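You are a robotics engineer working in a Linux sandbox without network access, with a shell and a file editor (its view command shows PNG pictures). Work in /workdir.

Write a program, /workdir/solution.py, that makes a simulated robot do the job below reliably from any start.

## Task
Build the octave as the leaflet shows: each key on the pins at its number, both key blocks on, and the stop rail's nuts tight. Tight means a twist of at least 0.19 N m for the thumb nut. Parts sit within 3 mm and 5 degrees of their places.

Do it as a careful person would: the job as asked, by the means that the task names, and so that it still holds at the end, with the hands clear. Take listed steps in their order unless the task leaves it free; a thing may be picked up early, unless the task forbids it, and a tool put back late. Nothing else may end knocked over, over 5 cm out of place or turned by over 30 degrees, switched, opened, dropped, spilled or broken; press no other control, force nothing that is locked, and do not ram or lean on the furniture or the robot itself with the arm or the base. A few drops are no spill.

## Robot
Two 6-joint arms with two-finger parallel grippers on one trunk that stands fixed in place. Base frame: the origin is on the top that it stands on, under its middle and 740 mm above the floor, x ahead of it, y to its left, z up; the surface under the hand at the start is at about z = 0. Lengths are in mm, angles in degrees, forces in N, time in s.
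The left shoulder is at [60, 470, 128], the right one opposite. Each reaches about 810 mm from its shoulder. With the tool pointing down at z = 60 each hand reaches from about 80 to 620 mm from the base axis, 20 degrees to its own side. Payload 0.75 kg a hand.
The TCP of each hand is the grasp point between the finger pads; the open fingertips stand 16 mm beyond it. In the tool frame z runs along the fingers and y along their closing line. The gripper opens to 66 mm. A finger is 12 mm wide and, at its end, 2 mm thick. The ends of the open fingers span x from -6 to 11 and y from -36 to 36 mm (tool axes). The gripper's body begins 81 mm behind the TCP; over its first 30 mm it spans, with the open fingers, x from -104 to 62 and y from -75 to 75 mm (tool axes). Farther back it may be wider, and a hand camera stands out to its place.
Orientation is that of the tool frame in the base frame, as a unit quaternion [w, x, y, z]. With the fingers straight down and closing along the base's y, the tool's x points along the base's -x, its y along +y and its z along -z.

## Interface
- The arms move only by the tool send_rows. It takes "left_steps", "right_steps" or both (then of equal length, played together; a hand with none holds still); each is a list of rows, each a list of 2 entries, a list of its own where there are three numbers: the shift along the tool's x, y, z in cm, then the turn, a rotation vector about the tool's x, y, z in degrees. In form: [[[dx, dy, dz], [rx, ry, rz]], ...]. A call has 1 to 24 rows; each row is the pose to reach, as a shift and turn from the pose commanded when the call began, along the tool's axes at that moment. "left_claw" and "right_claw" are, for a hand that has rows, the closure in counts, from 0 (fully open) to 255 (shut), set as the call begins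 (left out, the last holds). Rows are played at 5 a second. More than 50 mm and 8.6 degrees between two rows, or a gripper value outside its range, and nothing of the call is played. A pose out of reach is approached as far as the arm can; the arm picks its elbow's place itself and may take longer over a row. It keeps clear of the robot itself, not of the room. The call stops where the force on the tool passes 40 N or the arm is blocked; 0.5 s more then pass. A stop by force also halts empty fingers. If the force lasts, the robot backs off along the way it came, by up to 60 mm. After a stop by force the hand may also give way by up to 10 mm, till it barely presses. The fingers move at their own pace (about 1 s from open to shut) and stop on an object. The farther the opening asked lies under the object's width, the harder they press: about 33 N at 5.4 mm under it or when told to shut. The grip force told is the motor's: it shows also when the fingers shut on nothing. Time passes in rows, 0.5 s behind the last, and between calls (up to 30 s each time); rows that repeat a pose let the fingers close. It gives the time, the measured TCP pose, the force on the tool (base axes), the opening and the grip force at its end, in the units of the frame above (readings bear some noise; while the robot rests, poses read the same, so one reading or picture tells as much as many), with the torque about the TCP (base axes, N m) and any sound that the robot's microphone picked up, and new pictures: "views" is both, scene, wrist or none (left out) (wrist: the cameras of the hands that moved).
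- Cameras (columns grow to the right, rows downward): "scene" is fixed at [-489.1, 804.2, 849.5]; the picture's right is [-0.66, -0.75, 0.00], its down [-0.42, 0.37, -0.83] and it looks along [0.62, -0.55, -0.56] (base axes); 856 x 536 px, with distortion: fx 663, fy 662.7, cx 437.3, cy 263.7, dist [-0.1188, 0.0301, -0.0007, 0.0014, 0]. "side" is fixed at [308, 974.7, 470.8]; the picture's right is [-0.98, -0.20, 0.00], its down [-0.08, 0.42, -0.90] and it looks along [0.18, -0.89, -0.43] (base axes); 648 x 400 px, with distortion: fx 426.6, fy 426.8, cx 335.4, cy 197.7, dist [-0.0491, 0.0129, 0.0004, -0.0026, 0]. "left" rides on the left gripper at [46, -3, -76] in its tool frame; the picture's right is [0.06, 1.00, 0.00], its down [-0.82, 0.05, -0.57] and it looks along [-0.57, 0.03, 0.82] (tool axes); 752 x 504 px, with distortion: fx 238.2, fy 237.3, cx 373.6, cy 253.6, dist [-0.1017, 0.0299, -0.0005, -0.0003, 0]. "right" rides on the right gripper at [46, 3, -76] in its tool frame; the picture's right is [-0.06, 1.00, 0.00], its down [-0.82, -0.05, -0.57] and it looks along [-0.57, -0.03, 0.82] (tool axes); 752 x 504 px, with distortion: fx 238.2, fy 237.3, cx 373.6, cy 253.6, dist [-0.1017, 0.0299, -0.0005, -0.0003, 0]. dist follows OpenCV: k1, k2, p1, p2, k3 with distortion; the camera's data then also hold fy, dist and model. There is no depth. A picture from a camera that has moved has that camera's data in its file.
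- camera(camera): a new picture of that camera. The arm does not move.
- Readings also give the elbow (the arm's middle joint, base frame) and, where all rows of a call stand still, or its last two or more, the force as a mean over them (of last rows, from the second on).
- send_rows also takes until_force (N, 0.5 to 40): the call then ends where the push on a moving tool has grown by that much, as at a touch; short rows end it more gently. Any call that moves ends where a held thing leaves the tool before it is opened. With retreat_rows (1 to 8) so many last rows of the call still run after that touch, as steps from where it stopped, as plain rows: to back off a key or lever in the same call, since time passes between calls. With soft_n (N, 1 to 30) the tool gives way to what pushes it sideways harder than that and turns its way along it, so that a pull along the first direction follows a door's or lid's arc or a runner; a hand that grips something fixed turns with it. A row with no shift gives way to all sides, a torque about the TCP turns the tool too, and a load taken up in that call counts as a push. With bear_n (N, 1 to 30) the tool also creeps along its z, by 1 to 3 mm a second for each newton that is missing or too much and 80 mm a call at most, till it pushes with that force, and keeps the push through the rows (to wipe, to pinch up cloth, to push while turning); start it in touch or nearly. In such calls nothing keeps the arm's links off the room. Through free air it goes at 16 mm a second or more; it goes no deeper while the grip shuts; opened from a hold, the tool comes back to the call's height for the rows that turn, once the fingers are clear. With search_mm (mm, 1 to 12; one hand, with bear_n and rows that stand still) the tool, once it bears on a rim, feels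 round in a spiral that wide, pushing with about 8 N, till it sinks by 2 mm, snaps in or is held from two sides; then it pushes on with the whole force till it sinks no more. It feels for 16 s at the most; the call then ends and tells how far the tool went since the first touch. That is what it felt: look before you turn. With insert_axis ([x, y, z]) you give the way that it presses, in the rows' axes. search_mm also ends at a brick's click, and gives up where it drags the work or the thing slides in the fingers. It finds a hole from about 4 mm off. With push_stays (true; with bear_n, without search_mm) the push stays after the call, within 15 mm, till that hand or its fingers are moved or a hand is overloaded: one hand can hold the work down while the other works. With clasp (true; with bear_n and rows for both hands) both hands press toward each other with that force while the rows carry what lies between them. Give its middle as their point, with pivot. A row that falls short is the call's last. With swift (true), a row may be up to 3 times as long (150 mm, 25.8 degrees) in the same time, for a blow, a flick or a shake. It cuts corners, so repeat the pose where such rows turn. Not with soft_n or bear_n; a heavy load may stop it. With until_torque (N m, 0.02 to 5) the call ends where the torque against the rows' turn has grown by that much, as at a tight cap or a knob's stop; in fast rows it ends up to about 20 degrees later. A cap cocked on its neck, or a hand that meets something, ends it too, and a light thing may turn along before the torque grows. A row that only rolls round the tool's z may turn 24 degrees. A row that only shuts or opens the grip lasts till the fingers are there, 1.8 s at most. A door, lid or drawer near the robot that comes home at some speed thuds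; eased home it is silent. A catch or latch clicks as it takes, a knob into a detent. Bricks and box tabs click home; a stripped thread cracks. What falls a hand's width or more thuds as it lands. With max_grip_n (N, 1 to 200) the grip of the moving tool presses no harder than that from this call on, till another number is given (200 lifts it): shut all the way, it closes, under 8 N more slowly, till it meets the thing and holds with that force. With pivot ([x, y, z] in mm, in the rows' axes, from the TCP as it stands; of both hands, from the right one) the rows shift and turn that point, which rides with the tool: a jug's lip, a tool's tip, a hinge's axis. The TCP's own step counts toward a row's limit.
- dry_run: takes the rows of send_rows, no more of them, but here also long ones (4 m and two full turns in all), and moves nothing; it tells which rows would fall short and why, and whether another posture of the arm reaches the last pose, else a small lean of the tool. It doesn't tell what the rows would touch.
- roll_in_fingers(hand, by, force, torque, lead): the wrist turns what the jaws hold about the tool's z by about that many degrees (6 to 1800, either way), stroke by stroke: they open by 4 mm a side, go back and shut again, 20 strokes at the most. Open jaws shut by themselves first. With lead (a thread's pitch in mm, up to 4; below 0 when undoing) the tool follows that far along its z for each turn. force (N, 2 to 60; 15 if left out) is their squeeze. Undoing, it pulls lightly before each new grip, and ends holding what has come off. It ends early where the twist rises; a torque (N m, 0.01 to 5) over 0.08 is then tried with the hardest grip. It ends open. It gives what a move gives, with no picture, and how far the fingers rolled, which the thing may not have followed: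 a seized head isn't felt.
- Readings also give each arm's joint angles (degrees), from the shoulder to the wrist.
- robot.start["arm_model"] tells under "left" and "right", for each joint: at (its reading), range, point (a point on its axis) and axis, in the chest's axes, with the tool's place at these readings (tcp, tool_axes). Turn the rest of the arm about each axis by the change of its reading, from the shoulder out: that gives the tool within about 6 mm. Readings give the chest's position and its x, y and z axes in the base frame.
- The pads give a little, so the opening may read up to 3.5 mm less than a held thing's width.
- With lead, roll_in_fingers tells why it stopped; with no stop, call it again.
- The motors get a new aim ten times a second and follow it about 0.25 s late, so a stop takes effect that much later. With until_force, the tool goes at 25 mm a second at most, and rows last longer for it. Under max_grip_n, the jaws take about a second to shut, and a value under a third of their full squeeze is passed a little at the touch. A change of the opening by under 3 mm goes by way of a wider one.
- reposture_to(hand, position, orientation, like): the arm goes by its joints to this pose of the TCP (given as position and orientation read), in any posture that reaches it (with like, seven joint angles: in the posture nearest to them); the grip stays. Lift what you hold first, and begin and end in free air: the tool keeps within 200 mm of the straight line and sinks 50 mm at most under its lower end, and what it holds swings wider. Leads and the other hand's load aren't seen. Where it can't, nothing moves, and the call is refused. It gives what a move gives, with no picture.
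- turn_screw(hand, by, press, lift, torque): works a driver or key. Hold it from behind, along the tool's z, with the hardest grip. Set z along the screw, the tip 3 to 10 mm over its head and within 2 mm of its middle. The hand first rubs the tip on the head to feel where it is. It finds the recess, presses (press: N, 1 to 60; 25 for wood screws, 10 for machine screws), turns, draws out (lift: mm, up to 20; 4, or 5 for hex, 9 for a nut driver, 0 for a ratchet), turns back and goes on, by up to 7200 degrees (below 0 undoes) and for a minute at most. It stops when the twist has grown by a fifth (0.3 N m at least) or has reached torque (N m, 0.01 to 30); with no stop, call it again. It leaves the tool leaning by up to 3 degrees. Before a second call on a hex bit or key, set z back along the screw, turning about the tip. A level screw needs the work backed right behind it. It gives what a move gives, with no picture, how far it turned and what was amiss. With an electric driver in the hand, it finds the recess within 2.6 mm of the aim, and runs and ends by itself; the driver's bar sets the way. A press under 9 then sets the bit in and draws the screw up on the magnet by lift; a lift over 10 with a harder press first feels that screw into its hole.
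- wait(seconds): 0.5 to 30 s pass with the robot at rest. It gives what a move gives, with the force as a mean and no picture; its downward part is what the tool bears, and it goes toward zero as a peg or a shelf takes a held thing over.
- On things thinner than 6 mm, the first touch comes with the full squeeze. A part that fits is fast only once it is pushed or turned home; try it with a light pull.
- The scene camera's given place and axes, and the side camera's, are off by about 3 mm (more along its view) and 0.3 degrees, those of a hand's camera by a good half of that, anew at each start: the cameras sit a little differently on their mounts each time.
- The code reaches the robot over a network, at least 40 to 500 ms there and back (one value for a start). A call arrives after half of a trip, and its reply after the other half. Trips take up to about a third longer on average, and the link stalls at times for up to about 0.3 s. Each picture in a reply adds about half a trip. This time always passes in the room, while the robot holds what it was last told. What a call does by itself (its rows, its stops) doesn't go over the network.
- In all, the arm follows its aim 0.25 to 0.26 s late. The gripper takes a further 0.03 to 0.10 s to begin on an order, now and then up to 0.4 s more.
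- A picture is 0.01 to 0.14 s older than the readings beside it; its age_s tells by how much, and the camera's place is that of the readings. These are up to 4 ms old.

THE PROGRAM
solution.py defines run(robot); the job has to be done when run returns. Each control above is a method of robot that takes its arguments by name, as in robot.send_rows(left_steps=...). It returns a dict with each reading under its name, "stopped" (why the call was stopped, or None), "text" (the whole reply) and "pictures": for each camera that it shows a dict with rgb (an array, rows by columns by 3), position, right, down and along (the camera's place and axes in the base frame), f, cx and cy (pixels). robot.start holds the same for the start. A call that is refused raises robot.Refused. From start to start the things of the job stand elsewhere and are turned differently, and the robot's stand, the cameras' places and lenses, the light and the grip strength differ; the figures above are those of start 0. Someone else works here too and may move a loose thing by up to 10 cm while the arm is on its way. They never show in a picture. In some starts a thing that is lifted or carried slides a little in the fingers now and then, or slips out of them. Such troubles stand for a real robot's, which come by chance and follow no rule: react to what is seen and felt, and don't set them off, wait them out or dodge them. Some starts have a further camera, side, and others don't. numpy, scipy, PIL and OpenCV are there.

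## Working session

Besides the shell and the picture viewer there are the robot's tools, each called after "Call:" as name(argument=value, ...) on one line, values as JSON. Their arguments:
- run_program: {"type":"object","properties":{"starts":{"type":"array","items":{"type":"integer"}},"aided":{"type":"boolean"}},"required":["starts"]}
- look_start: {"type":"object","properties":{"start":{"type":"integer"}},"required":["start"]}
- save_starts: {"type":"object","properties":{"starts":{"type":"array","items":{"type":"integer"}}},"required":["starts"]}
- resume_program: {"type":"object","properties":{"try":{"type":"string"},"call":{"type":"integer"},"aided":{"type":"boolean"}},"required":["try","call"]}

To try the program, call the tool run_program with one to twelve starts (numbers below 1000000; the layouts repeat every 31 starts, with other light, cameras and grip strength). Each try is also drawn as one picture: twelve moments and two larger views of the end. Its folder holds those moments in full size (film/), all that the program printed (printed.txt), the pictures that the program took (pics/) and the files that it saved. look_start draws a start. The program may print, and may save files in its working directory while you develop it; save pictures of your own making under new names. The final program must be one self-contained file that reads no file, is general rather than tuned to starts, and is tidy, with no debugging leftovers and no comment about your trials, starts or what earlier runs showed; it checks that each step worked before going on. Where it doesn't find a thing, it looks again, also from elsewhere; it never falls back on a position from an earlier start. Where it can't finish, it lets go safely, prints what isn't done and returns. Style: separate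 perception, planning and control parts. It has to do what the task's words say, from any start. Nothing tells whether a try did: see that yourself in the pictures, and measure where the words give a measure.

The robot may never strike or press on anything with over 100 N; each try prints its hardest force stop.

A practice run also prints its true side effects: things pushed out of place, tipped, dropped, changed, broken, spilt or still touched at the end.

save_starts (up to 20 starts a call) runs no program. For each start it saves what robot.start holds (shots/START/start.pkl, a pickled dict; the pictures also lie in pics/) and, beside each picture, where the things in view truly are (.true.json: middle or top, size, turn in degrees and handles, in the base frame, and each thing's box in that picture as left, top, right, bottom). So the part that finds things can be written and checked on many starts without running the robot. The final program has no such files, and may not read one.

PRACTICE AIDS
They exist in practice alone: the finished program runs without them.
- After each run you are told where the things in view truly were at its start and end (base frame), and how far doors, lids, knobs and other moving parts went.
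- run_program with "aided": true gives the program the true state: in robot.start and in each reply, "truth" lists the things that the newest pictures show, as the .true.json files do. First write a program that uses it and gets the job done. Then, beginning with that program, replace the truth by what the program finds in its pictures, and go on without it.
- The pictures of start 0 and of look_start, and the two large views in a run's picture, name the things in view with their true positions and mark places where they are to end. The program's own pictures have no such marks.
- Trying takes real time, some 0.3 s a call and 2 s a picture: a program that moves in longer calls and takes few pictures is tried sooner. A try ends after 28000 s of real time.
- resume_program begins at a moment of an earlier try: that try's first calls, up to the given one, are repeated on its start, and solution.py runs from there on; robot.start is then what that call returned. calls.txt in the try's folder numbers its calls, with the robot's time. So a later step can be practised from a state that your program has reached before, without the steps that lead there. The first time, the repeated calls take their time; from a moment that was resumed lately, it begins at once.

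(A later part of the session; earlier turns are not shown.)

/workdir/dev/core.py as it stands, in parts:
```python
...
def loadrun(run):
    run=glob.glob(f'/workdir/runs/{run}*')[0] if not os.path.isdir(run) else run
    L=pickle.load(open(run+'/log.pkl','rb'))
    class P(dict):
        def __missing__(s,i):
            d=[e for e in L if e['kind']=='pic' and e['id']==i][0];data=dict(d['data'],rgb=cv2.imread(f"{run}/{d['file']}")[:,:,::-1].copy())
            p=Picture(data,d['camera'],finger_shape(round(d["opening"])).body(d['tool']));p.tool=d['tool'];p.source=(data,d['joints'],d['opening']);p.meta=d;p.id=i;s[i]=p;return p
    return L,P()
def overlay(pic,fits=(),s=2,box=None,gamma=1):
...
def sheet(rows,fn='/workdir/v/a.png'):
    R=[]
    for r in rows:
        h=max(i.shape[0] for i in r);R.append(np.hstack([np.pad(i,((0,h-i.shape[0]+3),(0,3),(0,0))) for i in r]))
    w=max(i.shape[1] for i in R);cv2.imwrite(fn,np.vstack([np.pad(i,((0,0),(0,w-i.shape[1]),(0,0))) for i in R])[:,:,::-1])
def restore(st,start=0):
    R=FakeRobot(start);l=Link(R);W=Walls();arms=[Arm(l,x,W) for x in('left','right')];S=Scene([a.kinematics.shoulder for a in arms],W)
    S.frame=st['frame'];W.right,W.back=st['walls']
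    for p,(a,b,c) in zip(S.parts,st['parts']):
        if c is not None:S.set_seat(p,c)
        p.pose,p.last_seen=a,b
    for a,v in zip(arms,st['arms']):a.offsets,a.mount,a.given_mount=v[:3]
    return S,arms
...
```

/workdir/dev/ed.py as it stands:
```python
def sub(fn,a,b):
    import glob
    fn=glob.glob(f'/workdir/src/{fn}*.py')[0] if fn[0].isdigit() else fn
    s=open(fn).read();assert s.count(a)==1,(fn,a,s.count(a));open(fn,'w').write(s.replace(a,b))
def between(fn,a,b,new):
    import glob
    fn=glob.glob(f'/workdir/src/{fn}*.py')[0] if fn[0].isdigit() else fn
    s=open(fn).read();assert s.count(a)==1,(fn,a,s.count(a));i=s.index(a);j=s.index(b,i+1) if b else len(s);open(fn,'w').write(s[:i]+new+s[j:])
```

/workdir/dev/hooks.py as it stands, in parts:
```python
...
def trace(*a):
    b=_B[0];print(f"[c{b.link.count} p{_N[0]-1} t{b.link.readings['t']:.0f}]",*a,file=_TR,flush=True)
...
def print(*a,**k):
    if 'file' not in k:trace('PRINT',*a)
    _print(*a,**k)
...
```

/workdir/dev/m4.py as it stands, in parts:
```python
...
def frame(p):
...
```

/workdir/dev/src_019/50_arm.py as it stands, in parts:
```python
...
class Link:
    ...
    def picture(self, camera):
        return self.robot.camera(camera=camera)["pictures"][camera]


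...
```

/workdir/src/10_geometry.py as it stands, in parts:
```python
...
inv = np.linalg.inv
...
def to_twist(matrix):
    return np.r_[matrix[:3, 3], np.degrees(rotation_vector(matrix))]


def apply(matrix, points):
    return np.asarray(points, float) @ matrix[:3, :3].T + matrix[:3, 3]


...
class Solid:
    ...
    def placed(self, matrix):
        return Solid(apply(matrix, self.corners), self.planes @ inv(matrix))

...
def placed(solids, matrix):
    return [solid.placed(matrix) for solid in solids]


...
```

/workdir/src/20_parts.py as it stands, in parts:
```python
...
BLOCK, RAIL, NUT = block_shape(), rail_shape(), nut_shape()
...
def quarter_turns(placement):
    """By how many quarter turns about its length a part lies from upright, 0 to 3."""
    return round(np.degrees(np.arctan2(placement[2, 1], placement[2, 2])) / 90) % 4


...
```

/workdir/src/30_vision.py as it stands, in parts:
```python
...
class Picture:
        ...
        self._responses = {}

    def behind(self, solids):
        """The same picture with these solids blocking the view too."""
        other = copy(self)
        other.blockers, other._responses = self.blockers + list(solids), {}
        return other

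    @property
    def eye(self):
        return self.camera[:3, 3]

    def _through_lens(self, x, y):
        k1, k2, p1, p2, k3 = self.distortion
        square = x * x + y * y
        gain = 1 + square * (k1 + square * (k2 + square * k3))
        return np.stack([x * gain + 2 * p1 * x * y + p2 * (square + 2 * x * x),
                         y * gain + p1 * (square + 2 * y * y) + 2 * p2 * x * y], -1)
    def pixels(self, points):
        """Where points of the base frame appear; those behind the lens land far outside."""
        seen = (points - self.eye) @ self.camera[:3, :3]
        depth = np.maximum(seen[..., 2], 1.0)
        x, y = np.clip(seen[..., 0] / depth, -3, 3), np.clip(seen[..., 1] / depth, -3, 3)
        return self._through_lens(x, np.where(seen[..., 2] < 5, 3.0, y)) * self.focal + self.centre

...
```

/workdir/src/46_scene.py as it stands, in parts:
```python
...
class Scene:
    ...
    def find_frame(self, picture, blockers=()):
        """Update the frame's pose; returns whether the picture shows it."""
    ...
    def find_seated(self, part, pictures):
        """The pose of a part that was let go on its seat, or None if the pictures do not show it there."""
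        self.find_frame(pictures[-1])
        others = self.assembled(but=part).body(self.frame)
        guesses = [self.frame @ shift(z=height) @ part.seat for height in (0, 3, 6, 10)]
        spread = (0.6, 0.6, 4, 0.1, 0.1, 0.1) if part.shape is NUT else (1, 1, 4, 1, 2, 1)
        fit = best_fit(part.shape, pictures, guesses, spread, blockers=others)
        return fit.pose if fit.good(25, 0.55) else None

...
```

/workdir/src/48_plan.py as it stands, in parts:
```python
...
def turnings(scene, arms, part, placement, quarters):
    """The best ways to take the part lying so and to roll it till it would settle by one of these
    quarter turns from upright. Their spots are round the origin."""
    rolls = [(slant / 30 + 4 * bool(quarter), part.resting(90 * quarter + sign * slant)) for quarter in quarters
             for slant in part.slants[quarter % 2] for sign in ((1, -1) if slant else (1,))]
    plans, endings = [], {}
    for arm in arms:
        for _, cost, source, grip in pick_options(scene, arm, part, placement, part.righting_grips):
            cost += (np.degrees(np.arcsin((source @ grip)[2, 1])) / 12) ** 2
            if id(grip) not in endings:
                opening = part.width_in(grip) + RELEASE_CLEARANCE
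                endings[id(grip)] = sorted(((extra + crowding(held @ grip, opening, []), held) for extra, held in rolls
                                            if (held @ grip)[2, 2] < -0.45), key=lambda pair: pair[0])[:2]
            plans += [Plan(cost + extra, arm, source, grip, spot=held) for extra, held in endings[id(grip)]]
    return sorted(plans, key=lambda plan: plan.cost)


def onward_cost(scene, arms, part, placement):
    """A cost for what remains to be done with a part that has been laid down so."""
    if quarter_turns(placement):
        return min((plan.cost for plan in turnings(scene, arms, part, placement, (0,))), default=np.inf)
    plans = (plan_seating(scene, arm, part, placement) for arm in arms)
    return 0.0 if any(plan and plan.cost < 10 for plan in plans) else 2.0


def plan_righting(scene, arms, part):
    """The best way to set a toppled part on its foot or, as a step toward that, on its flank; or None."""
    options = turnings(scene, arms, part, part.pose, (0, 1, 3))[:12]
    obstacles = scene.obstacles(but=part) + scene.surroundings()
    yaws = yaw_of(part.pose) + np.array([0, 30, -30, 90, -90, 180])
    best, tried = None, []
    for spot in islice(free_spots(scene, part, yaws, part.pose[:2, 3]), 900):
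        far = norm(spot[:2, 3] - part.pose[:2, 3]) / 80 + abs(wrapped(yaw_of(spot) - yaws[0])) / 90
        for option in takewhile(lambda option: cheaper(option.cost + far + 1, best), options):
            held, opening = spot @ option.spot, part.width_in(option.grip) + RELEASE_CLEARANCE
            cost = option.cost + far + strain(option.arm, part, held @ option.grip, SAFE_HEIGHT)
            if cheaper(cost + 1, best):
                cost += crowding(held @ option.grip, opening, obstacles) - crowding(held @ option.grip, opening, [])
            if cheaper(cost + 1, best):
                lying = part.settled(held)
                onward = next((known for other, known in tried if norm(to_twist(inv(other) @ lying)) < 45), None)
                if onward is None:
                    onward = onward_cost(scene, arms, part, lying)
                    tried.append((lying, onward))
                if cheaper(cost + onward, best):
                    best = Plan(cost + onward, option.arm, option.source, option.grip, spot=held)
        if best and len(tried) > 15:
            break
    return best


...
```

```bash
cd /workdir && cat > /tmp/e9.py <<'EOF'
exec(open('dev/ed.py').read())
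sub('48','''    if quarter_turns(placement):
        return min((plan.cost for plan in turnings(scene, arms, part, placement, (0,))), default=np.inf)
''','''    if quarter_turns(placement):
        plans = turnings(scene, arms, part, placement, (0,) if quarter_turns(placement) % 2 else (1, 3))
        return plans[0].cost if plans else np.inf
''')
sub('48','''    options = turnings(scene, arms, part, part.pose, (0, 1, 3))[:12]
''','''    options = [plan for quarters in ((0,), (1, 3), (2,)) for plan in turnings(scene, arms, part, part.pose, quarters)[:6]]
    options.sort(key=lambda option: option.cost)
''')
sub('48','slant / 30 + 4 * bool(quarter)','slant / 30 + (0, 4, 5, 4)[quarter]')
sub('48','''"""The best way to set a toppled part on its foot or, as a step toward that, on its flank; or None."""''','''"""The best way to set a toppled part on its foot or, as a step toward that, on its flank or in the open; or None."""''')
EOF
python3 /tmp/e9.py; (cd dev; timeout 300 python3 p7.py n 0 1 4 > /tmp/k.txt 2>&1; timeout 200 python3 p7.py b 1 5 >> /tmp/k.txt 2>&1 ) &
grep -n -A28 "===== stop rail" runs/019_start111/trace.txt | cut -c1-210 | tail -32; grep -h "SEAT stop rail" runs/019_*/trace.txt | cut -c1-150; grep -h "calib" runs/019_*/trace.txt | awk 'NR%12==0' | cut -c1-110
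```

```text
373:[c567 p234 t1170] ===== stop rail [620.4, 474.1, -0.8, 176.3]
374-[c567 p234 t1170] plan ('left', 2.8, 'x-68 z4.4 cam180 zdir[ 0.47  0.   -0.88]', None)
375-[c570 p235 t1179] track True 162/0.96 [620.9, 472.6, -2.1, -3.9]
376-[c574 p236 t1185]   load True 162/0.96 slid [ 0.03 -0.45 -0.04 -0.14 -0.12 -0.47] 13.0
377-[c577 p237 t1194]   load True 162/0.96 slid [ 0.02  0.1  -0.59 -0.32  0.13  0.11] 13.0
378-[c577 p237 t1194]   rel [-0.06  0.14 31.56 -0.65  0.48 -0.39] frame True 931/0.82 moved [-0.77  0.82  0.29] F [-4.4, 3.0, -4.4]
379-[c579 p238 t1196]   load True 162/0.96 slid [-0.1  -0.01  0.05 -0.02  0.04  0.01] 13.0
380-[c579 p238 t1196]   rel [ 0.77  0.08 26.81 -0.01 -0.08  0.02] frame True 861/0.84 moved [-0.23 -0.3  -0.09] F [3.7, -3.7, 0.4]
381-[c581 p239 t1198]   load True 162/0.96 slid [ 0.05 -0.03  0.06  0.01 -0.06 -0.03] 13.0
382-[c581 p239 t1198]   rel [-0.   -0.74 26.53 -0.18  0.04 -0.18] frame True 854/0.83 moved [ 0.12  0.2  -0.03] F [-1.8, 1.6, -2.1]
383-[c583 p240 t1200]   load True 162/0.96 slid [-0.12  0.02  0.02  0.05  0.08  0.02] 13.0
384-[c583 p240 t1200]   rel [ 0.    0.42 27.15  0.16 -0.01 -0.02] frame True 867/0.84 moved [-0.06  0.06 -0.06] F [5.5, -4.0, 0.5]
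385-[c587 p241 t1212]   load True 162/0.96 slid [ 0.12  0.07 -0.16 -0.17  0.02  0.07] 13.0
386-[c587 p241 t1212]   rel [-0.24 -0.36 14.89 -0.18  0.2  -0.08] frame True 738/0.83 moved [-0.22 -0.15  0.02] F [-3.7, 1.8, -4.0]
387-[c587 p241 t1212] lowered 15.5 True wobbled
388-[c589 p242 t1214]   load True 150/0.84 slid [ 0.23 -0.05  0.32 -0.12 -0.29 -0.02] 13.0
389-[c589 p242 t1214]   rel [ 0.34 -0.9   6.29 -0.19 -0.28 -0.3 ] frame True 673/0.80 moved [0.13 0.22 0.15] F [1.8, -0.4, -1.6]
390-[c589 p242 t1214] lowered 6.0 True 
391-[c592 p243 t1220] SEAT stop rail 1 162/0.75 [-1.13 -0.36  5.75  0.13 -0.22 -0.48] frame True 1652/0.82 moved [-0.33 -0.74 -0.31]
392-[c595 p244 t1227] SEAT stop rail 2 230/0.74 [-0.61 -2.32  2.2   0.06 -0.57 -0.63] frame True 2143/0.88 moved [2.04 0.03 0.17]
393-[c597 p245 t1232] SEAT stop rail 3 392/0.73 [-0.27 -2.06  3.25 -0.79 -0.4  -0.51] frame True 1989/0.87 moved [-0.76  0.72  0.09]
394-[c597 p245 t1232] PRINT stop rail: it does not sit right
395-[c599 p245 t1237] plan ('left', 7.0, 'x-68 z4.4 cam180 zdir[ 0.47  0.   -0.88]', None)
396-[c601 p246 t1241] track False 162/0.68 [381.5, 20.7, 63.4, -90.5]
397-[c601 p246 t1241] PRINT stop rail: it is not where it was seen
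398-[c603 p246 t1246] plan ('left', 7.0, 'x-68 z4.4 cam180 zdir[ 0.47  0.   -0.88]', None)
399-[c605 p247 t1248] track False 162/0.69 [381.2, 25.1, 63.3, -90.6]
400-[c605 p247 t1248] PRINT stop rail: it is not where it was seen
401-[c607 p247 t1254] plan ('left', 7.0, 'x-68 z4.4 cam180 zdir[ 0.47  0.   -0.88]', None)
[c443 p178 t938] SEAT stop rail 1 162/0.79 [-1.66  0.44  6.61 -0.15  2.5  -0.26] frame True 1597/0.90 moved [-0.25  0.51  0.  ]
[c445 p179 t945] SEAT stop rail 2 230/0.81 [-0.64 -0.01  0.57  0.26  0.03 -0.07] frame True 2274/0.88 moved [ 0.47 -0.65  0.01]
[c422 p164 t851] SEAT stop rail 1 162/0.80 [-0.7   0.24  2.68 -0.06  1.34 -0.42] frame True 1651/0.86 moved [0.35 0.63 0.09]
[c424 p165 t858] SEAT stop rail 2 231/0.79 [ 1.14 -0.42  0.85 -0.06 -0.58 -0.81] frame True 2276/0.91 moved [0.86 0.13 0.27]
[c592 p243 t1220] SEAT stop rail 1 162/0.75 [-1.13 -0.36  5.75  0.13 -0.22 -0.48] frame True 1652/0.82 moved [-0.33 -0.74 -0.31]
[c595 p244 t1227] SEAT stop rail 2 230/0.74 [-0.61 -2.32  2.2   0.06 -0.57 -0.63] frame True 2143/0.88 moved [2.04 0.03 0.17]
[c597 p245 t1232] SEAT stop rail 3 392/0.73 [-0.27 -2.06  3.25 -0.79 -0.4  -0.51] frame True 1989/0.87 moved [-0.76  0.72  0.09]
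[c733 p298 t1723] SEAT stop rail 1 153/0.65 [-0.32 -0.5   2.08  0.12  0.52 -0.1 ] frame True 1794/0.81 moved [-0.18 -0.35 -0.19]
[c736 p299 t1730] SEAT stop rail 2 221/0.80 [ 0.78  0.14 -0.44  0.5  -0.13  0.26] frame True 2128/0.89 moved [-1.1   0.65 -0.28]
[c681 p281 t1383] SEAT stop rail 1 162/0.74 [-1.03  0.34  3.12 -0.17  0.32 -0.25] frame True 1769/0.86 moved [ 0.27  0.6  -0.04]
[c683 p282 t1390] SEAT stop rail 2 230/0.80 [-1.23 -0.86  1.35  0.1  -0.77 -0.39] frame True 2186/0.88 moved [ 1.17 -1.16  0.11]
[c378 p151 t797] SEAT stop rail 1 162/0.73 [-1.44  0.28  7.67  0.05  0.78 -0.44] frame True 1763/0.81 moved [-0.27  0.14  0.05]
[c380 p152 t804] SEAT stop rail 2 229/0.67 [ 0.86 -0.98  0.84  0.25 -0.33 -0.38] frame True 2275/0.85 moved [ 0.75 -0.34 -0.03]
[c419 p169 t894] SEAT stop rail 1 162/0.68 [-2.24  0.37  3.69 -0.12  1.47 -0.3 ] frame True 1833/0.80 moved [ 0.04 -0.75 -0.02]
[c421 p170 t901] SEAT stop rail 2 229/0.79 [-0.23  0.34 -0.2   0.24 -0.16  0.06] frame True 2299/0.91 moved [-0.34  1.44 -0.21]
[c386 p155 t787] SEAT stop rail 1 162/0.66 [-1.11  0.19  6.18 -0.01  0.45 -0.31] frame True 1753/0.80 moved [-0.77 -0.01  0.09]
[c388 p156 t794] SEAT stop rail 2 229/0.80 [ 2.21  1.13 -1.08  0.69 -0.13 -0.23] frame True 2267/0.89 moved [-1.08  1.69  0.02]
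[c859 p355 t2056] SEAT stop rail 1 162/0.79 [ 0.32 -0.31  9.08  0.04  1.17 -0.19] frame True 1633/0.84 moved [-0.28 -0.32 -0.2 ]
[c862 p356 t2063] SEAT stop rail 2 230/0.74 [ 1.22  0.41 -0.31  0.26 -0.14 -0.17] frame True 2056/0.88 moved [-0.9  -0.5  -0.28]
[c450 p181 t939] SEAT stop rail 1 157/0.58 [-2.7   0.18  6.89 -0.04  0.93 -0.29] frame True 1823/0.80 moved [-0.37  0.29 -0.09]
[c453 p182 t946] SEAT stop rail 2 221/0.74 [-0.04 -0.81  0.48  0.33 -0.23 -0.03] frame True 2288/0.85 moved [ 0.83  0.06 -0.04]
[c428 p168 t838] SEAT stop rail 1 162/0.75 [-2.29  0.3   2.98  0.03  1.48 -0.15] frame True 1850/0.67 moved [0.48 0.15 0.22]
[c431 p169 t846] SEAT stop rail 2 229/0.77 [ 0.59 -0.18  0.08  0.72 -0.55 -0.33] frame True 2306/0.78 moved [0.97 0.48 0.24]
[c502 p200 t1076] SEAT stop rail 1 162/0.75 [-1.38  0.59  2.17 -0.17  0.94 -0.42] frame True 1609/0.74 moved [-0.07  0.1   0.24]
[c504 p201 t1083] SEAT stop rail 2 230/0.79 [-0.94 -0.47  0.69  0.35 -0.3  -0.11] frame True 2278/0.78 moved [ 1.58 -0.78 -0.33]
[c30 p11 t91] calib [390.8, -53.5, 0.0, 1.3] [0.26 0.25 0.17 0.16 0.24 0.36] [array([ 0.74,  0.23, -0.13, -1.8
[c30 p11 t82] calib [337.4, -54.4, 0.0, 1.9] [0.27 0.2  0.24 0.13 0.21 0.23] [array([ 1.57,  0.52, -0.15, -2.4
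[c30 p11 t80] calib [400.4, 22.6, 0.0, -0.1] [0.15 0.22 0.17 0.12 0.09 0.27] [array([ 0.9 , -0.02,  0.5 , -2.7
[c30 p11 t88] calib [386.3, -37.1, 0.0, -1.6] [0.22 0.55 0.32 0.28 0.15 0.61] [array([-0.41, -0.06, -0.45,  1.
[c30 p11 t83] calib [394.4, 14.9, 0.0, 3.8] [0.44 0.18 0.29 0.12 0.24 0.24] [array([ 0.42,  0.41, -0.04, -2.46
[c30 p11 t85] calib [406.1, -38.8, 0.0, 0.3] [0.25 0.22 0.13 0.17 0.15 0.26] [array([-0.64,  0.13, -0.16,  0.5
[c30 p11 t91] calib [362.3, -37.3, 0.0, -1.3] [0.37 0.69 0.31 0.25 0.19 0.45] [array([ 0.37, -0.25, -0.04, -0.
[c30 p11 t86] calib [344.3, -2.9, 0.0, 1.6] [0.33 0.51 0.29 0.19 0.18 0.2 ] [array([-0.41,  0.06, -0.71,  2.08
[c30 p11 t81] calib [371.5, -44.0, 0.0, 5.7] [0.27 0.33 0.2  0.16 0.37 0.55] [array([-1.61, -0.41,  0.18,  3.9
[c30 p11 t82] calib [386.8, -39.7, 0.0, 1.0] [0.21 0.12 0.2  0.2  0.27 0.3 ] [array([ 0.68,  0.32, -0.53, -1.6
[c33 p11 t95] calib [299.4, 10.8, 0.0, -2.6] [0.35 0.21 0.24 0.15 0.15 0.17] [array([ 1.31,  0.93, -0.92, -3.6
[c30 p11 t90] calib [394.6, -37.4, 0.0, -3.9] [0.4  0.25 0.24 0.27 0.2  0.17] [array([ 0.17,  0.06,  0.13, -0.
```

```bash
cd /workdir && cat > /tmp/e10.py <<'EOF'
exec(open('dev/ed.py').read())
sub('30','''    @property
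    def eye(self):''','''    def moved(self, matrix):
        """The same picture as if it had been taken from a pose that is moved so."""
        other = copy(self)
        other.camera, other.blockers, other._responses = matrix @ self.camera, placed(self.blockers, matrix), {}
        return other

    @property
    def eye(self):''')
sub('46','''        self.find_frame(pictures[-1])
        others''','''        self.find_frame(pictures[-1])
        pictures[-1].frame = self.frame
        pictures = [picture.moved(self.frame @ inv(picture.frame)) for picture in pictures]
        others''')
EOF
python3 /tmp/e10.py; cat > dev/g6.py <<'EOF'
exec(open('/workdir/dev/core.py').read())
import re
rows=[]
for run in sorted(glob.glob('/workdir/runs/019_*')):
    L,P=loadrun(run);ids=[int(m) for m in re.findall(r'p(\d+) t\d+\] SEAT stop rail',open(run+'/trace.txt').read())][:3]
    if not ids:continue
    S,arms=restore(P[ids[0]].meta['state']);part=S.parts[14];out=[]
    for k in range(len(ids)):
        T=S.find_seated(part,[P[i] for i in ids[:k+1]]);out.append(T is not None and to_twist(inv(S.frame@part.seat)@T).round(1))
    print(run[-3:],*out)
    if '111' in run:
        for i in ids:
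            F=P[i].frame@part.seat;c=P[i].pixels(apply(F,np.array([(-120,0,12),(120,0,12.)])));lo=np.maximum(c.min(0)-25,0);hi=c.max(0)+25
            rows.append(overlay(P[i],[(RAIL,F)],2.5,(*lo,*hi),.8))
sheet([rows[::2],rows[1:2]])
EOF
python3 dev/g6.py; cat /tmp/k.txt
```

```text
109 [-1.7  0.4  6.6 -0.1  2.5 -0.3] [-0.5  0.2  0.4  0.3 -0.1 -0.1]
110 [-0.7  0.2  2.7 -0.1  1.3 -0.4] [ 1.1  0.5 -0.   0.  -0.1 -0.5]
111 [-1.1 -0.4  5.7  0.1 -0.2 -0.5] [ 0.4 -0.4  0.4  0.3 -0.2 -0.4] [ 0.2 -0.6  0.4 -0.3  0.  -0.3]
112 [-0.3 -0.5  2.1  0.1  0.5 -0.1] [-0.5 -0.6  0.3  0.3 -0.3  0. ]
113 [-1.   0.3  3.1 -0.2  0.3 -0.2] [ 0.4  0.3  0.2  0.2 -0.6 -0.2]
114 [-1.4  0.3  7.7  0.   0.8 -0.4] [ 1.5 -0.1  0.   0.4 -0.3 -0.4]
116 [-2.2  0.4  3.7 -0.1  1.5 -0.3] [ 0.2  0.2 -0.   0.3 -0.2 -0.1]
117 [-1.1  0.2  6.2 -0.   0.4 -0.3] [-0.1  0.  -0.   0.6 -0.2 -0.2]
118 [ 0.3 -0.3  9.1  0.   1.2 -0.2] [-0.3 -0.   6.   0.2 -0.7 -0.5]
119 [-2.7  0.2  6.9 -0.   0.9 -0.3] [ 0.3 -0.4  0.1  0.4 -0.2 -0. ]
120 [-2.3  0.3  3.   0.   1.5 -0.2] [ 0.3  0.3 -0.4  0.7 -0.3 -0.1]
121 [-1.4  0.6  2.2 -0.2  0.9 -0.4] [ 0.5  0.6 -0.3  0.5 -0.6 -0.4]
```

View /workdir/v/a.png

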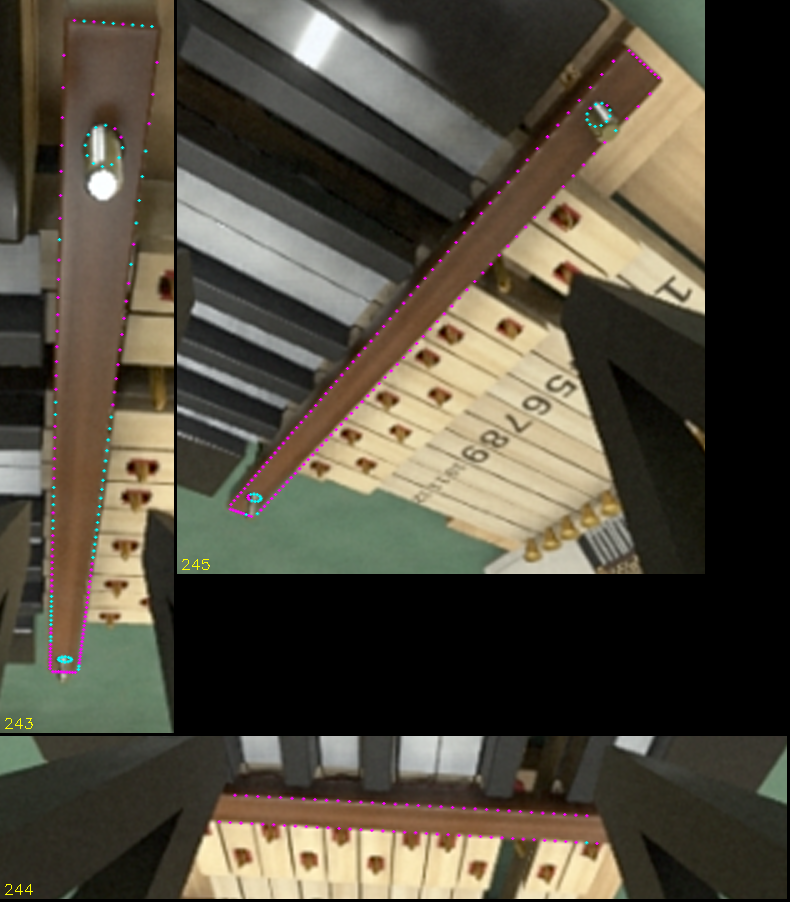

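```bash
cd /workdir; cat /tmp/k.txt | tail -40; wc -l src/*.py; ls dev; ls -d 0* 2>/dev/null | tail; ls
```

```text
0 left thumb nut q 2 [ 687. -572.] gap 50 FAIL r c10.9 w26 pick30 ->[ 660. -540.] roll180 put30 (8s) | r c9.8 w26 pick36 ->[ 660. -540.] roll180 put36 (9s) | r c9.8 w26 pick36 ->[ 660. -540.] roll180 put36 (10s) | r c9.8 w26 pick36 ->[ 660. -540.] roll180 put36 (8s) | r c9.8 w26 pick36 ->[ 660. -540.] roll180 put36 (9s)
   138 src/10_geometry.py
   513 src/20_parts.py
   257 src/30_vision.py
    64 src/40_calibrate.py
   123 src/42_keys.py
   171 src/44_others.py
   133 src/45_fallen.py
   239 src/46_scene.py
   343 src/48_plan.py
   330 src/50_arm.py
   333 src/60_job.py
  2644 total
a1.py
a10.py
a2.py
a3.py
a4.py
a5.py
a6.py
a7.py
a8.py
a9.py
b1.py
b2.py
b3.py
b4.py
b5.py
c1.py
c2.py
c3.py
core.py
cov.py
d1.py
d2.py
d3.py
d4.py
e1.py
e2.py
ed.py
expA.py
expB.py
f1.pkl
f1.py
f2.pkl
f2.py
f3.py
f4.py
fit0.py
fviews.pkl
g1.py
g2.py
g3.py
g4.py
g5.py
g6.py
hooks.py
k1.py
k2.py
k3.py
keys1.pkl
lib0.py
lw.py
m1.py
m2.py
m3.py
m4.py
m5.py
m6.py
m7.py
m8.py
m9.py
moved.py
n1.py
n2.py
n3.py
n4.py
names.py
p1.py
p2.py
p3.py
p4.py
p5.py
p6.py
p7.py
rel.sh
resume.py
s1.py
show.py
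skip.py
sl.py
src_019
st.py
t1.py
tr.sh
v1.py
v2.py
vis0.py
x1.py
x1p.py
x2.py
x3.py
build.sh
crop.py
dev
mont.py
pics
runs
shots
solution.py
src
start0
v
```

```bash
cd /workdir; cat src/60_job.py
```

```text
# ----------------------------------------------------------------------------
# Control: the job
# ----------------------------------------------------------------------------

ATTEMPTS = 12
STROKE, RUN_DOWN_STROKES = 240.0, 18
SNUG, TIGHT = 0.1, (0.3, 0.3, 0.25, 0.22, 0.2)
LIGHT_GRIP = 18.0


class Builder:
    """Builds the octave part by part, checking each step in the hands' pictures."""

    def __init__(self, robot):
        self.link = Link(robot)
        walls = Walls()
        self.arms = [Arm(self.link, side, walls) for side in ("left", "right")]
        self.scene = Scene([arm.kinematics.shoulder for arm in self.arms], walls)
        self.active = None
        self.load = None

    def run(self):
        self.calibrate()
        for arm in self.arms[::-1]:
            self.search(arm, viewpoints(arm), [part for part in self.scene.parts if part.side == arm.side])
        for part in self.scene.parts:
            self.build(part)
        self.park()

    # -- getting about

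    def use(self, arm):
        """Make room for this arm."""
        if self.active not in (None, arm):
            self.park()
        self.active = arm

    def park(self):
        arm, self.active = self.active, None
        if arm:
            self.travel(arm, hand_pose(330, arm.outward * 400, 210))

    def travel(self, arm, goal, **options):
        arm.move(*plan_way(self.scene, arm, goal, self.load), speed=160.0 if self.load else 220.0, **options)

    def looks_from(self, arm, views):
        """A picture from each of the views that the hand gets to."""
        for view in views:
            self.use(arm)
            try:
                self.travel(arm, arm.within_reach(view), opening=FULL_OPENING)
            except Trouble as trouble:
                print(f"A view is left out: {trouble}")
                continue
            yield arm.look()

    # -- looking

    def calibrate(self):
        scene = self.scene
        data = self.link.robot.start["pictures"]["scene"]
        places = grid_around(370, 0, np.arange(-15, 16, 3.0), 150, 6)
        scene.frame = best_places(FRAME, [Picture(data, camera_pose(data))], places, 2, 1)[0]
        sightings = []
        for arm in self.arms:
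            for picture in self.looks_from(arm, (scene.frame @ view for view in calibration_views(arm))):
                fit = fit_shape(FRAME, [picture], scene.frame, FREE, (12, 8, 5, 3, 2, 1.5))
                if not fit.good(60, 0.75):
                    yaws = yaw_of(scene.frame) + np.arange(-15, 16, 3.0)
                    fit = search_frame(FRAME, picture, scene.frame[:2, 3], 90, yaws, FREE)
                if fit.good(60, 0.7):
                    sightings.append(Sighting(arm, picture, fit))
                    scene.frame, _ = calibrate(self.arms, sightings, scene.frame)

    def search(self, arm, views, parts):
        """Look from one view after the other till the parts are found."""
        self.study(arm, self.looks_from(arm, takewhile(lambda _: any(part.pose is None for part in parts), views)))

    def study(self, arm, pictures):
        """Find the missing parts that stand on the table in these pictures, looking closer where needed."""
        hints, examined = [], []
        for picture in pictures:
            hints += self.scene.discover(picture)
            for shape, place in hints:
                if all(norm(place[:2, 3] - other[:2, 3]) > 20 for other in examined) and self.examine(arm, shape, place):
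                    examined.append(place)

    def examine(self, arm, shape, place):
        """Look closer at what may be a part; returns whether the hand got a view of it."""
        pictures = []
        for picture in islice(self.looks_from(arm, close_views(self.scene, arm, shape, place)), 4):
            pictures.append(picture)
            if self.scene.examine(shape, place, pictures):
                break
        return bool(pictures)

    def look_over(self, arm, part):
        """See what has become of a part that was lost, and of the things round it."""
        scene = self.scene
        pictures = list(self.looks_from(arm, overviews(arm, part)))
        known = [other for other in scene.loose() if other.pose is not None]
        scene.review(pictures)
        self.study(arm, takewhile(lambda _: any(other.pose is None for other in (part, *known)), pictures))
        for other in (part, *known):
            if other.pose is None and pictures:
                scene.find_fallen(other, pictures)

    def locate(self, part):
        """Look where the part was lost, and then all round, nearest first, till it is found."""
        on_left = part.side == "left" if part.lost_at is None else part.lost_at[1, 3] > self.scene.frame[1, 3]
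        for arm in (self.arms if on_left else self.arms[::-1]) * 2:
            if part.pose is None and part.lost_at is not None:
                self.look_over(arm, part)
            self.search(arm, viewpoints(arm, part.lost_at), [part])
        if part.pose is None:
            raise Trouble(f"{part.name} was not found")

    def observe_load(self):
        """One picture of the held part and the frame; returns the part's pose in the frame."""
        load, scene = self.load, self.scene
        picture = load.arm.look()
        if not (load.is_held() and scene.track_load(load, picture)):
            raise Trouble(f"{load.part.name} is not in the hand")
        held = picture.tool @ load.in_hand
        if not scene.find_frame(picture, load.part.shape.body(held)):
            raise Trouble("the frame is not in sight")
        return inv(scene.frame) @ held

    # -- the steps

    def build(self, part):
        for _ in range(ATTEMPTS):
            if part.seat is None:
                self.locate(part)
            try:
                if part.seat is None:
                    self.bring(part)
                if part.seat is not None:
                    if part.shape is NUT:
                        self.tighten(part)
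                    return self.check_seat(part)
            except Trouble as trouble:
                print(f"{part.name}: {trouble}")
                self.recover(part)
        raise Trouble(f"{part.name} could not be put on")

    def bring(self, part):
        """Put the part on its seat or, if no hand can do that in one go, where it is better to be had."""
        plan = plan_move(self.scene, self.arms, part)
        if plan is None:
            part.pose = None
            raise Trouble("it is out of reach")
        try:
            self.carry_out(plan, part)
        except OutOfReach:
            target = plan.spot if plan.seat is None else self.scene.frame @ plan.seat
            part.dead_ends += [plan.source @ plan.grip, target @ plan.grip]
            raise

    def carry_out(self, plan, part):
        part.pose = plan.source
        self.use(plan.arm)
        self.grasp(plan.arm, part, plan.grip)
        if plan.slide:
            return self.put_down(plan.spot)
        self.take_up()
        if plan.seat is not None:
            return self.seat(plan.seat)
        self.set_down(plan.spot)
        if part.number and quarter_turns(plan.source) and not quarter_turns(plan.spot):
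            part.pose = None  # only now can its number be read

    def recover(self, part):
        """After a failed step, get the hand empty and clear."""
        for _ in range(3):
            try:
                return self.free_hand(part) if self.active else None
            except Trouble as trouble:
                print(f"{part.name}: {trouble}")

    def free_hand(self, part):
        arm, load = self.active, self.load
        if load and load.is_held():
            self.lift(arm, 50)
            return self.set_down(part.last_seen)
        if load:
            self.load, part.lost_at = None, arm.tool() @ load.in_hand
            for seat in part.seats:
                error = to_twist(inv(self.scene.frame @ seat) @ part.lost_at)
                if norm(error[:2]) < 4 and error[2] < part.entry + 5 and abs(error[5]) < 15:
                    self.scene.set_seat(part, seat)
        arm.grip(max(arm.opening(), part.width) + RELEASE_CLEARANCE)
        self.lift(arm, 50)

    def lift(self, arm, height):
        tool = arm.tool()
        arm.move(arm.within_reach(shift(z=height / 2) @ tool), arm.within_reach(shift(z=height) @ tool), speed=100)

    def grasp(self, arm, part, grip):
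        width = part.width_in(grip)
        self.travel(arm, hovering(part.pose, grip), opening=width + PICK_CLEARANCE)
        for _ in range(3):
            before = part.pose
            if not self.scene.track(part, arm.look()):
                part.pose = None
                raise Trouble("it is not where it was seen")
            if part.pose[:3, 2] @ before[:3, 2] < 0:
                raise Trouble("it lies the other way up")
            if norm(apply(part.pose, grip[:3, 3]) - apply(before, grip[:3, 3])) < 4:
                break
            arm.move(hovering(part.pose, grip))
        placement, part.pose = part.pose, None
        arm.move(placement @ grip, speed=60)
        if abs(arm.grip(0) - width) > 4.5:
            raise Trouble("the fingers did not close on it")
        self.load = Load(arm, part, grip, inv(arm.tool()) @ placement)
        self.load.in_hand[1, 3] = inv(grip)[1, 3]

    def check_load(self):
        """Whether the part is still in the hand; in a plain grip, a picture also tells how it has slid."""
        load = self.load
        return load.is_held() and (not is_plain(load.grip) or self.scene.track_load(load, load.arm.look()))

    def take_up(self):
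        arm = self.load.arm
        arm.move(shift(z=PICK_HOVER) @ arm.tool(), speed=80)
        if not self.check_load():
            raise Trouble("it is not in the hand")

    def set_down(self, spot):
        load = self.load
        self.travel(load.arm, load.tool_for(shift(z=20) @ spot))
        if not (self.check_load() or load.is_held()):
            raise Trouble("it is not in the hand")
        self.put_down(spot)

    def put_down(self, spot):
        """Bring the held part straight to a spot, and leave it there."""
        load = self.load
        load.arm.move(load.tool_for(shift(z=0.5) @ spot), speed=40, contact=True)
        self.let_go(PICK_CLEARANCE if stands_plainly(spot) else RELEASE_CLEARANCE)
        load.part.seen_at(load.part.settled(spot))
        load.arm.move(hovering(load.arm.tool() @ inv(load.grip), load.grip), speed=80)

    def let_go(self, clearance):
        self.load.arm.grip(self.load.width + clearance)
        self.load = None

    def align(self, seat, height):
        """Bring the held part right over its seat, at this height."""
        load = self.load
        target = over_seat(load.part, seat, height)
        for attempt in range(10):
            load.arm.move(load.tool_for(self.scene.frame @ target), speed=50)
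            error = to_twist(inv(target) @ self.observe_load())
            if (np.abs(error[[0, 1, 5]]) < load.part.play * (1 + 0.1 * attempt)).all() and norm(error[3:5]) < 0.8:
                return
        raise Trouble("it could not be aligned with its pins")

    def lower(self, seat, height, way=()):
        """Lower the held part to this height over its seat, by the given way or else straight;
        returns whether it got there."""
        load = self.load
        target = over_seat(load.part, seat, height)
        goals = [load.tool_for(self.scene.frame @ step) for step in (*way, target)]
        load.arm.move(*goals, speed=30, contact=True)
        error = to_twist(inv(target) @ self.observe_load())
        return error[2] < 3.0 and norm(error[3:5]) < 1.5

    def seat(self, seat):
        load, scene = self.load, self.scene
        arm, part = load.arm, load.part
        clear = max(part.entry + 12, STUD_TOP + 6 - seat[2, 3])
        self.travel(arm, arm.within_reach(load.tool_for(scene.frame @ shift(z=clear) @ seat)))
        self.observe_load()
        if part.shape is BLOCK:
            self.align(seat, 44)
        for attempt in range(5):
            self.align(seat, part.entry + 3.5)
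            first, *further = stages(scene, part, seat, inv(load.in_hand))
            seek = attempt > 0 or part.shape in (RAIL, NUT)
            way = seeking_way(part, seat, part.entry + 1, part.entry - 5) if seek else ()
            if self.lower(seat, first, way) and all(self.lower(seat, height) for height in further):
                if part.shape is NUT:
                    arm.roll(np.clip(STROKE / 2 - arm.wrist(), 0, STROKE), 11, until_torque=SNUG)
                self.let_go(RELEASE_CLEARANCE)
                return scene.set_seat(part, seat)
        raise Trouble("it does not go onto its pins")

    def tighten(self, nut):
        """Run the nut down with a light grip till it is snug, and turn it tight with the hardest one."""
        for _ in range(RUN_DOWN_STROKES):
            if self.stroke(nut, STROKE, 11, SNUG, LIGHT_GRIP):
                if any(self.stroke(nut, 110 * torque + 3, 3, torque, FULL_GRIP) for torque in TIGHT):
                    return self.active.grip(nut.width + 10)
        raise Trouble("it does not get tight")

    def stroke(self, nut, degrees, step, torque, force):
        """Take the nut anew and turn it on; returns whether the twist reached that torque."""
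        arm, scene = self.active, self.scene
        arm.grip(nut.width + 10)
        arm.roll(-STROKE / 2 - arm.wrist())
        placement = scene.find_seated(nut, [arm.look()])
        if placement is None:
            scene.set_seat(nut, None)
            raise Trouble("it is not on its stud")
        fingertips = max(placement[2, 3], NUT_SEAT) + 4.5
        arm.move(hand_pose(*placement[:2, 3], fingertips + 16, yaw_of(arm.tool()) + 180), speed=30)
        if abs(arm.grip(0, force) - nut.width) > 4.5:
            raise Trouble("the fingers did not close on it")
        return arm.roll(degrees, step, until_torque=torque)

    def check_seat(self, part):
        """Look at the part from where the hand let go and, unless that shows it in place, from the front too."""
        arm, scene = self.active, self.scene
        self.lift(arm, 50)
        pictures, placement = [], None
        for picture in chain([arm.look()], self.looks_from(arm, inspection_views(scene, arm, part))):
            pictures.append(picture)
            placement = scene.find_seated(part, pictures)
            if scene.in_place(part, placement) and (part.shape is not RAIL or len(pictures) > 1):
                return
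        scene.set_seat(part, None)
        if placement is not None:
            part.seen_at(placement)
        raise Trouble("it does not sit right")


def run(robot):
    try:
        Builder(robot).run()
    except Trouble as trouble:
        print(f"Not finished: {trouble}")
```

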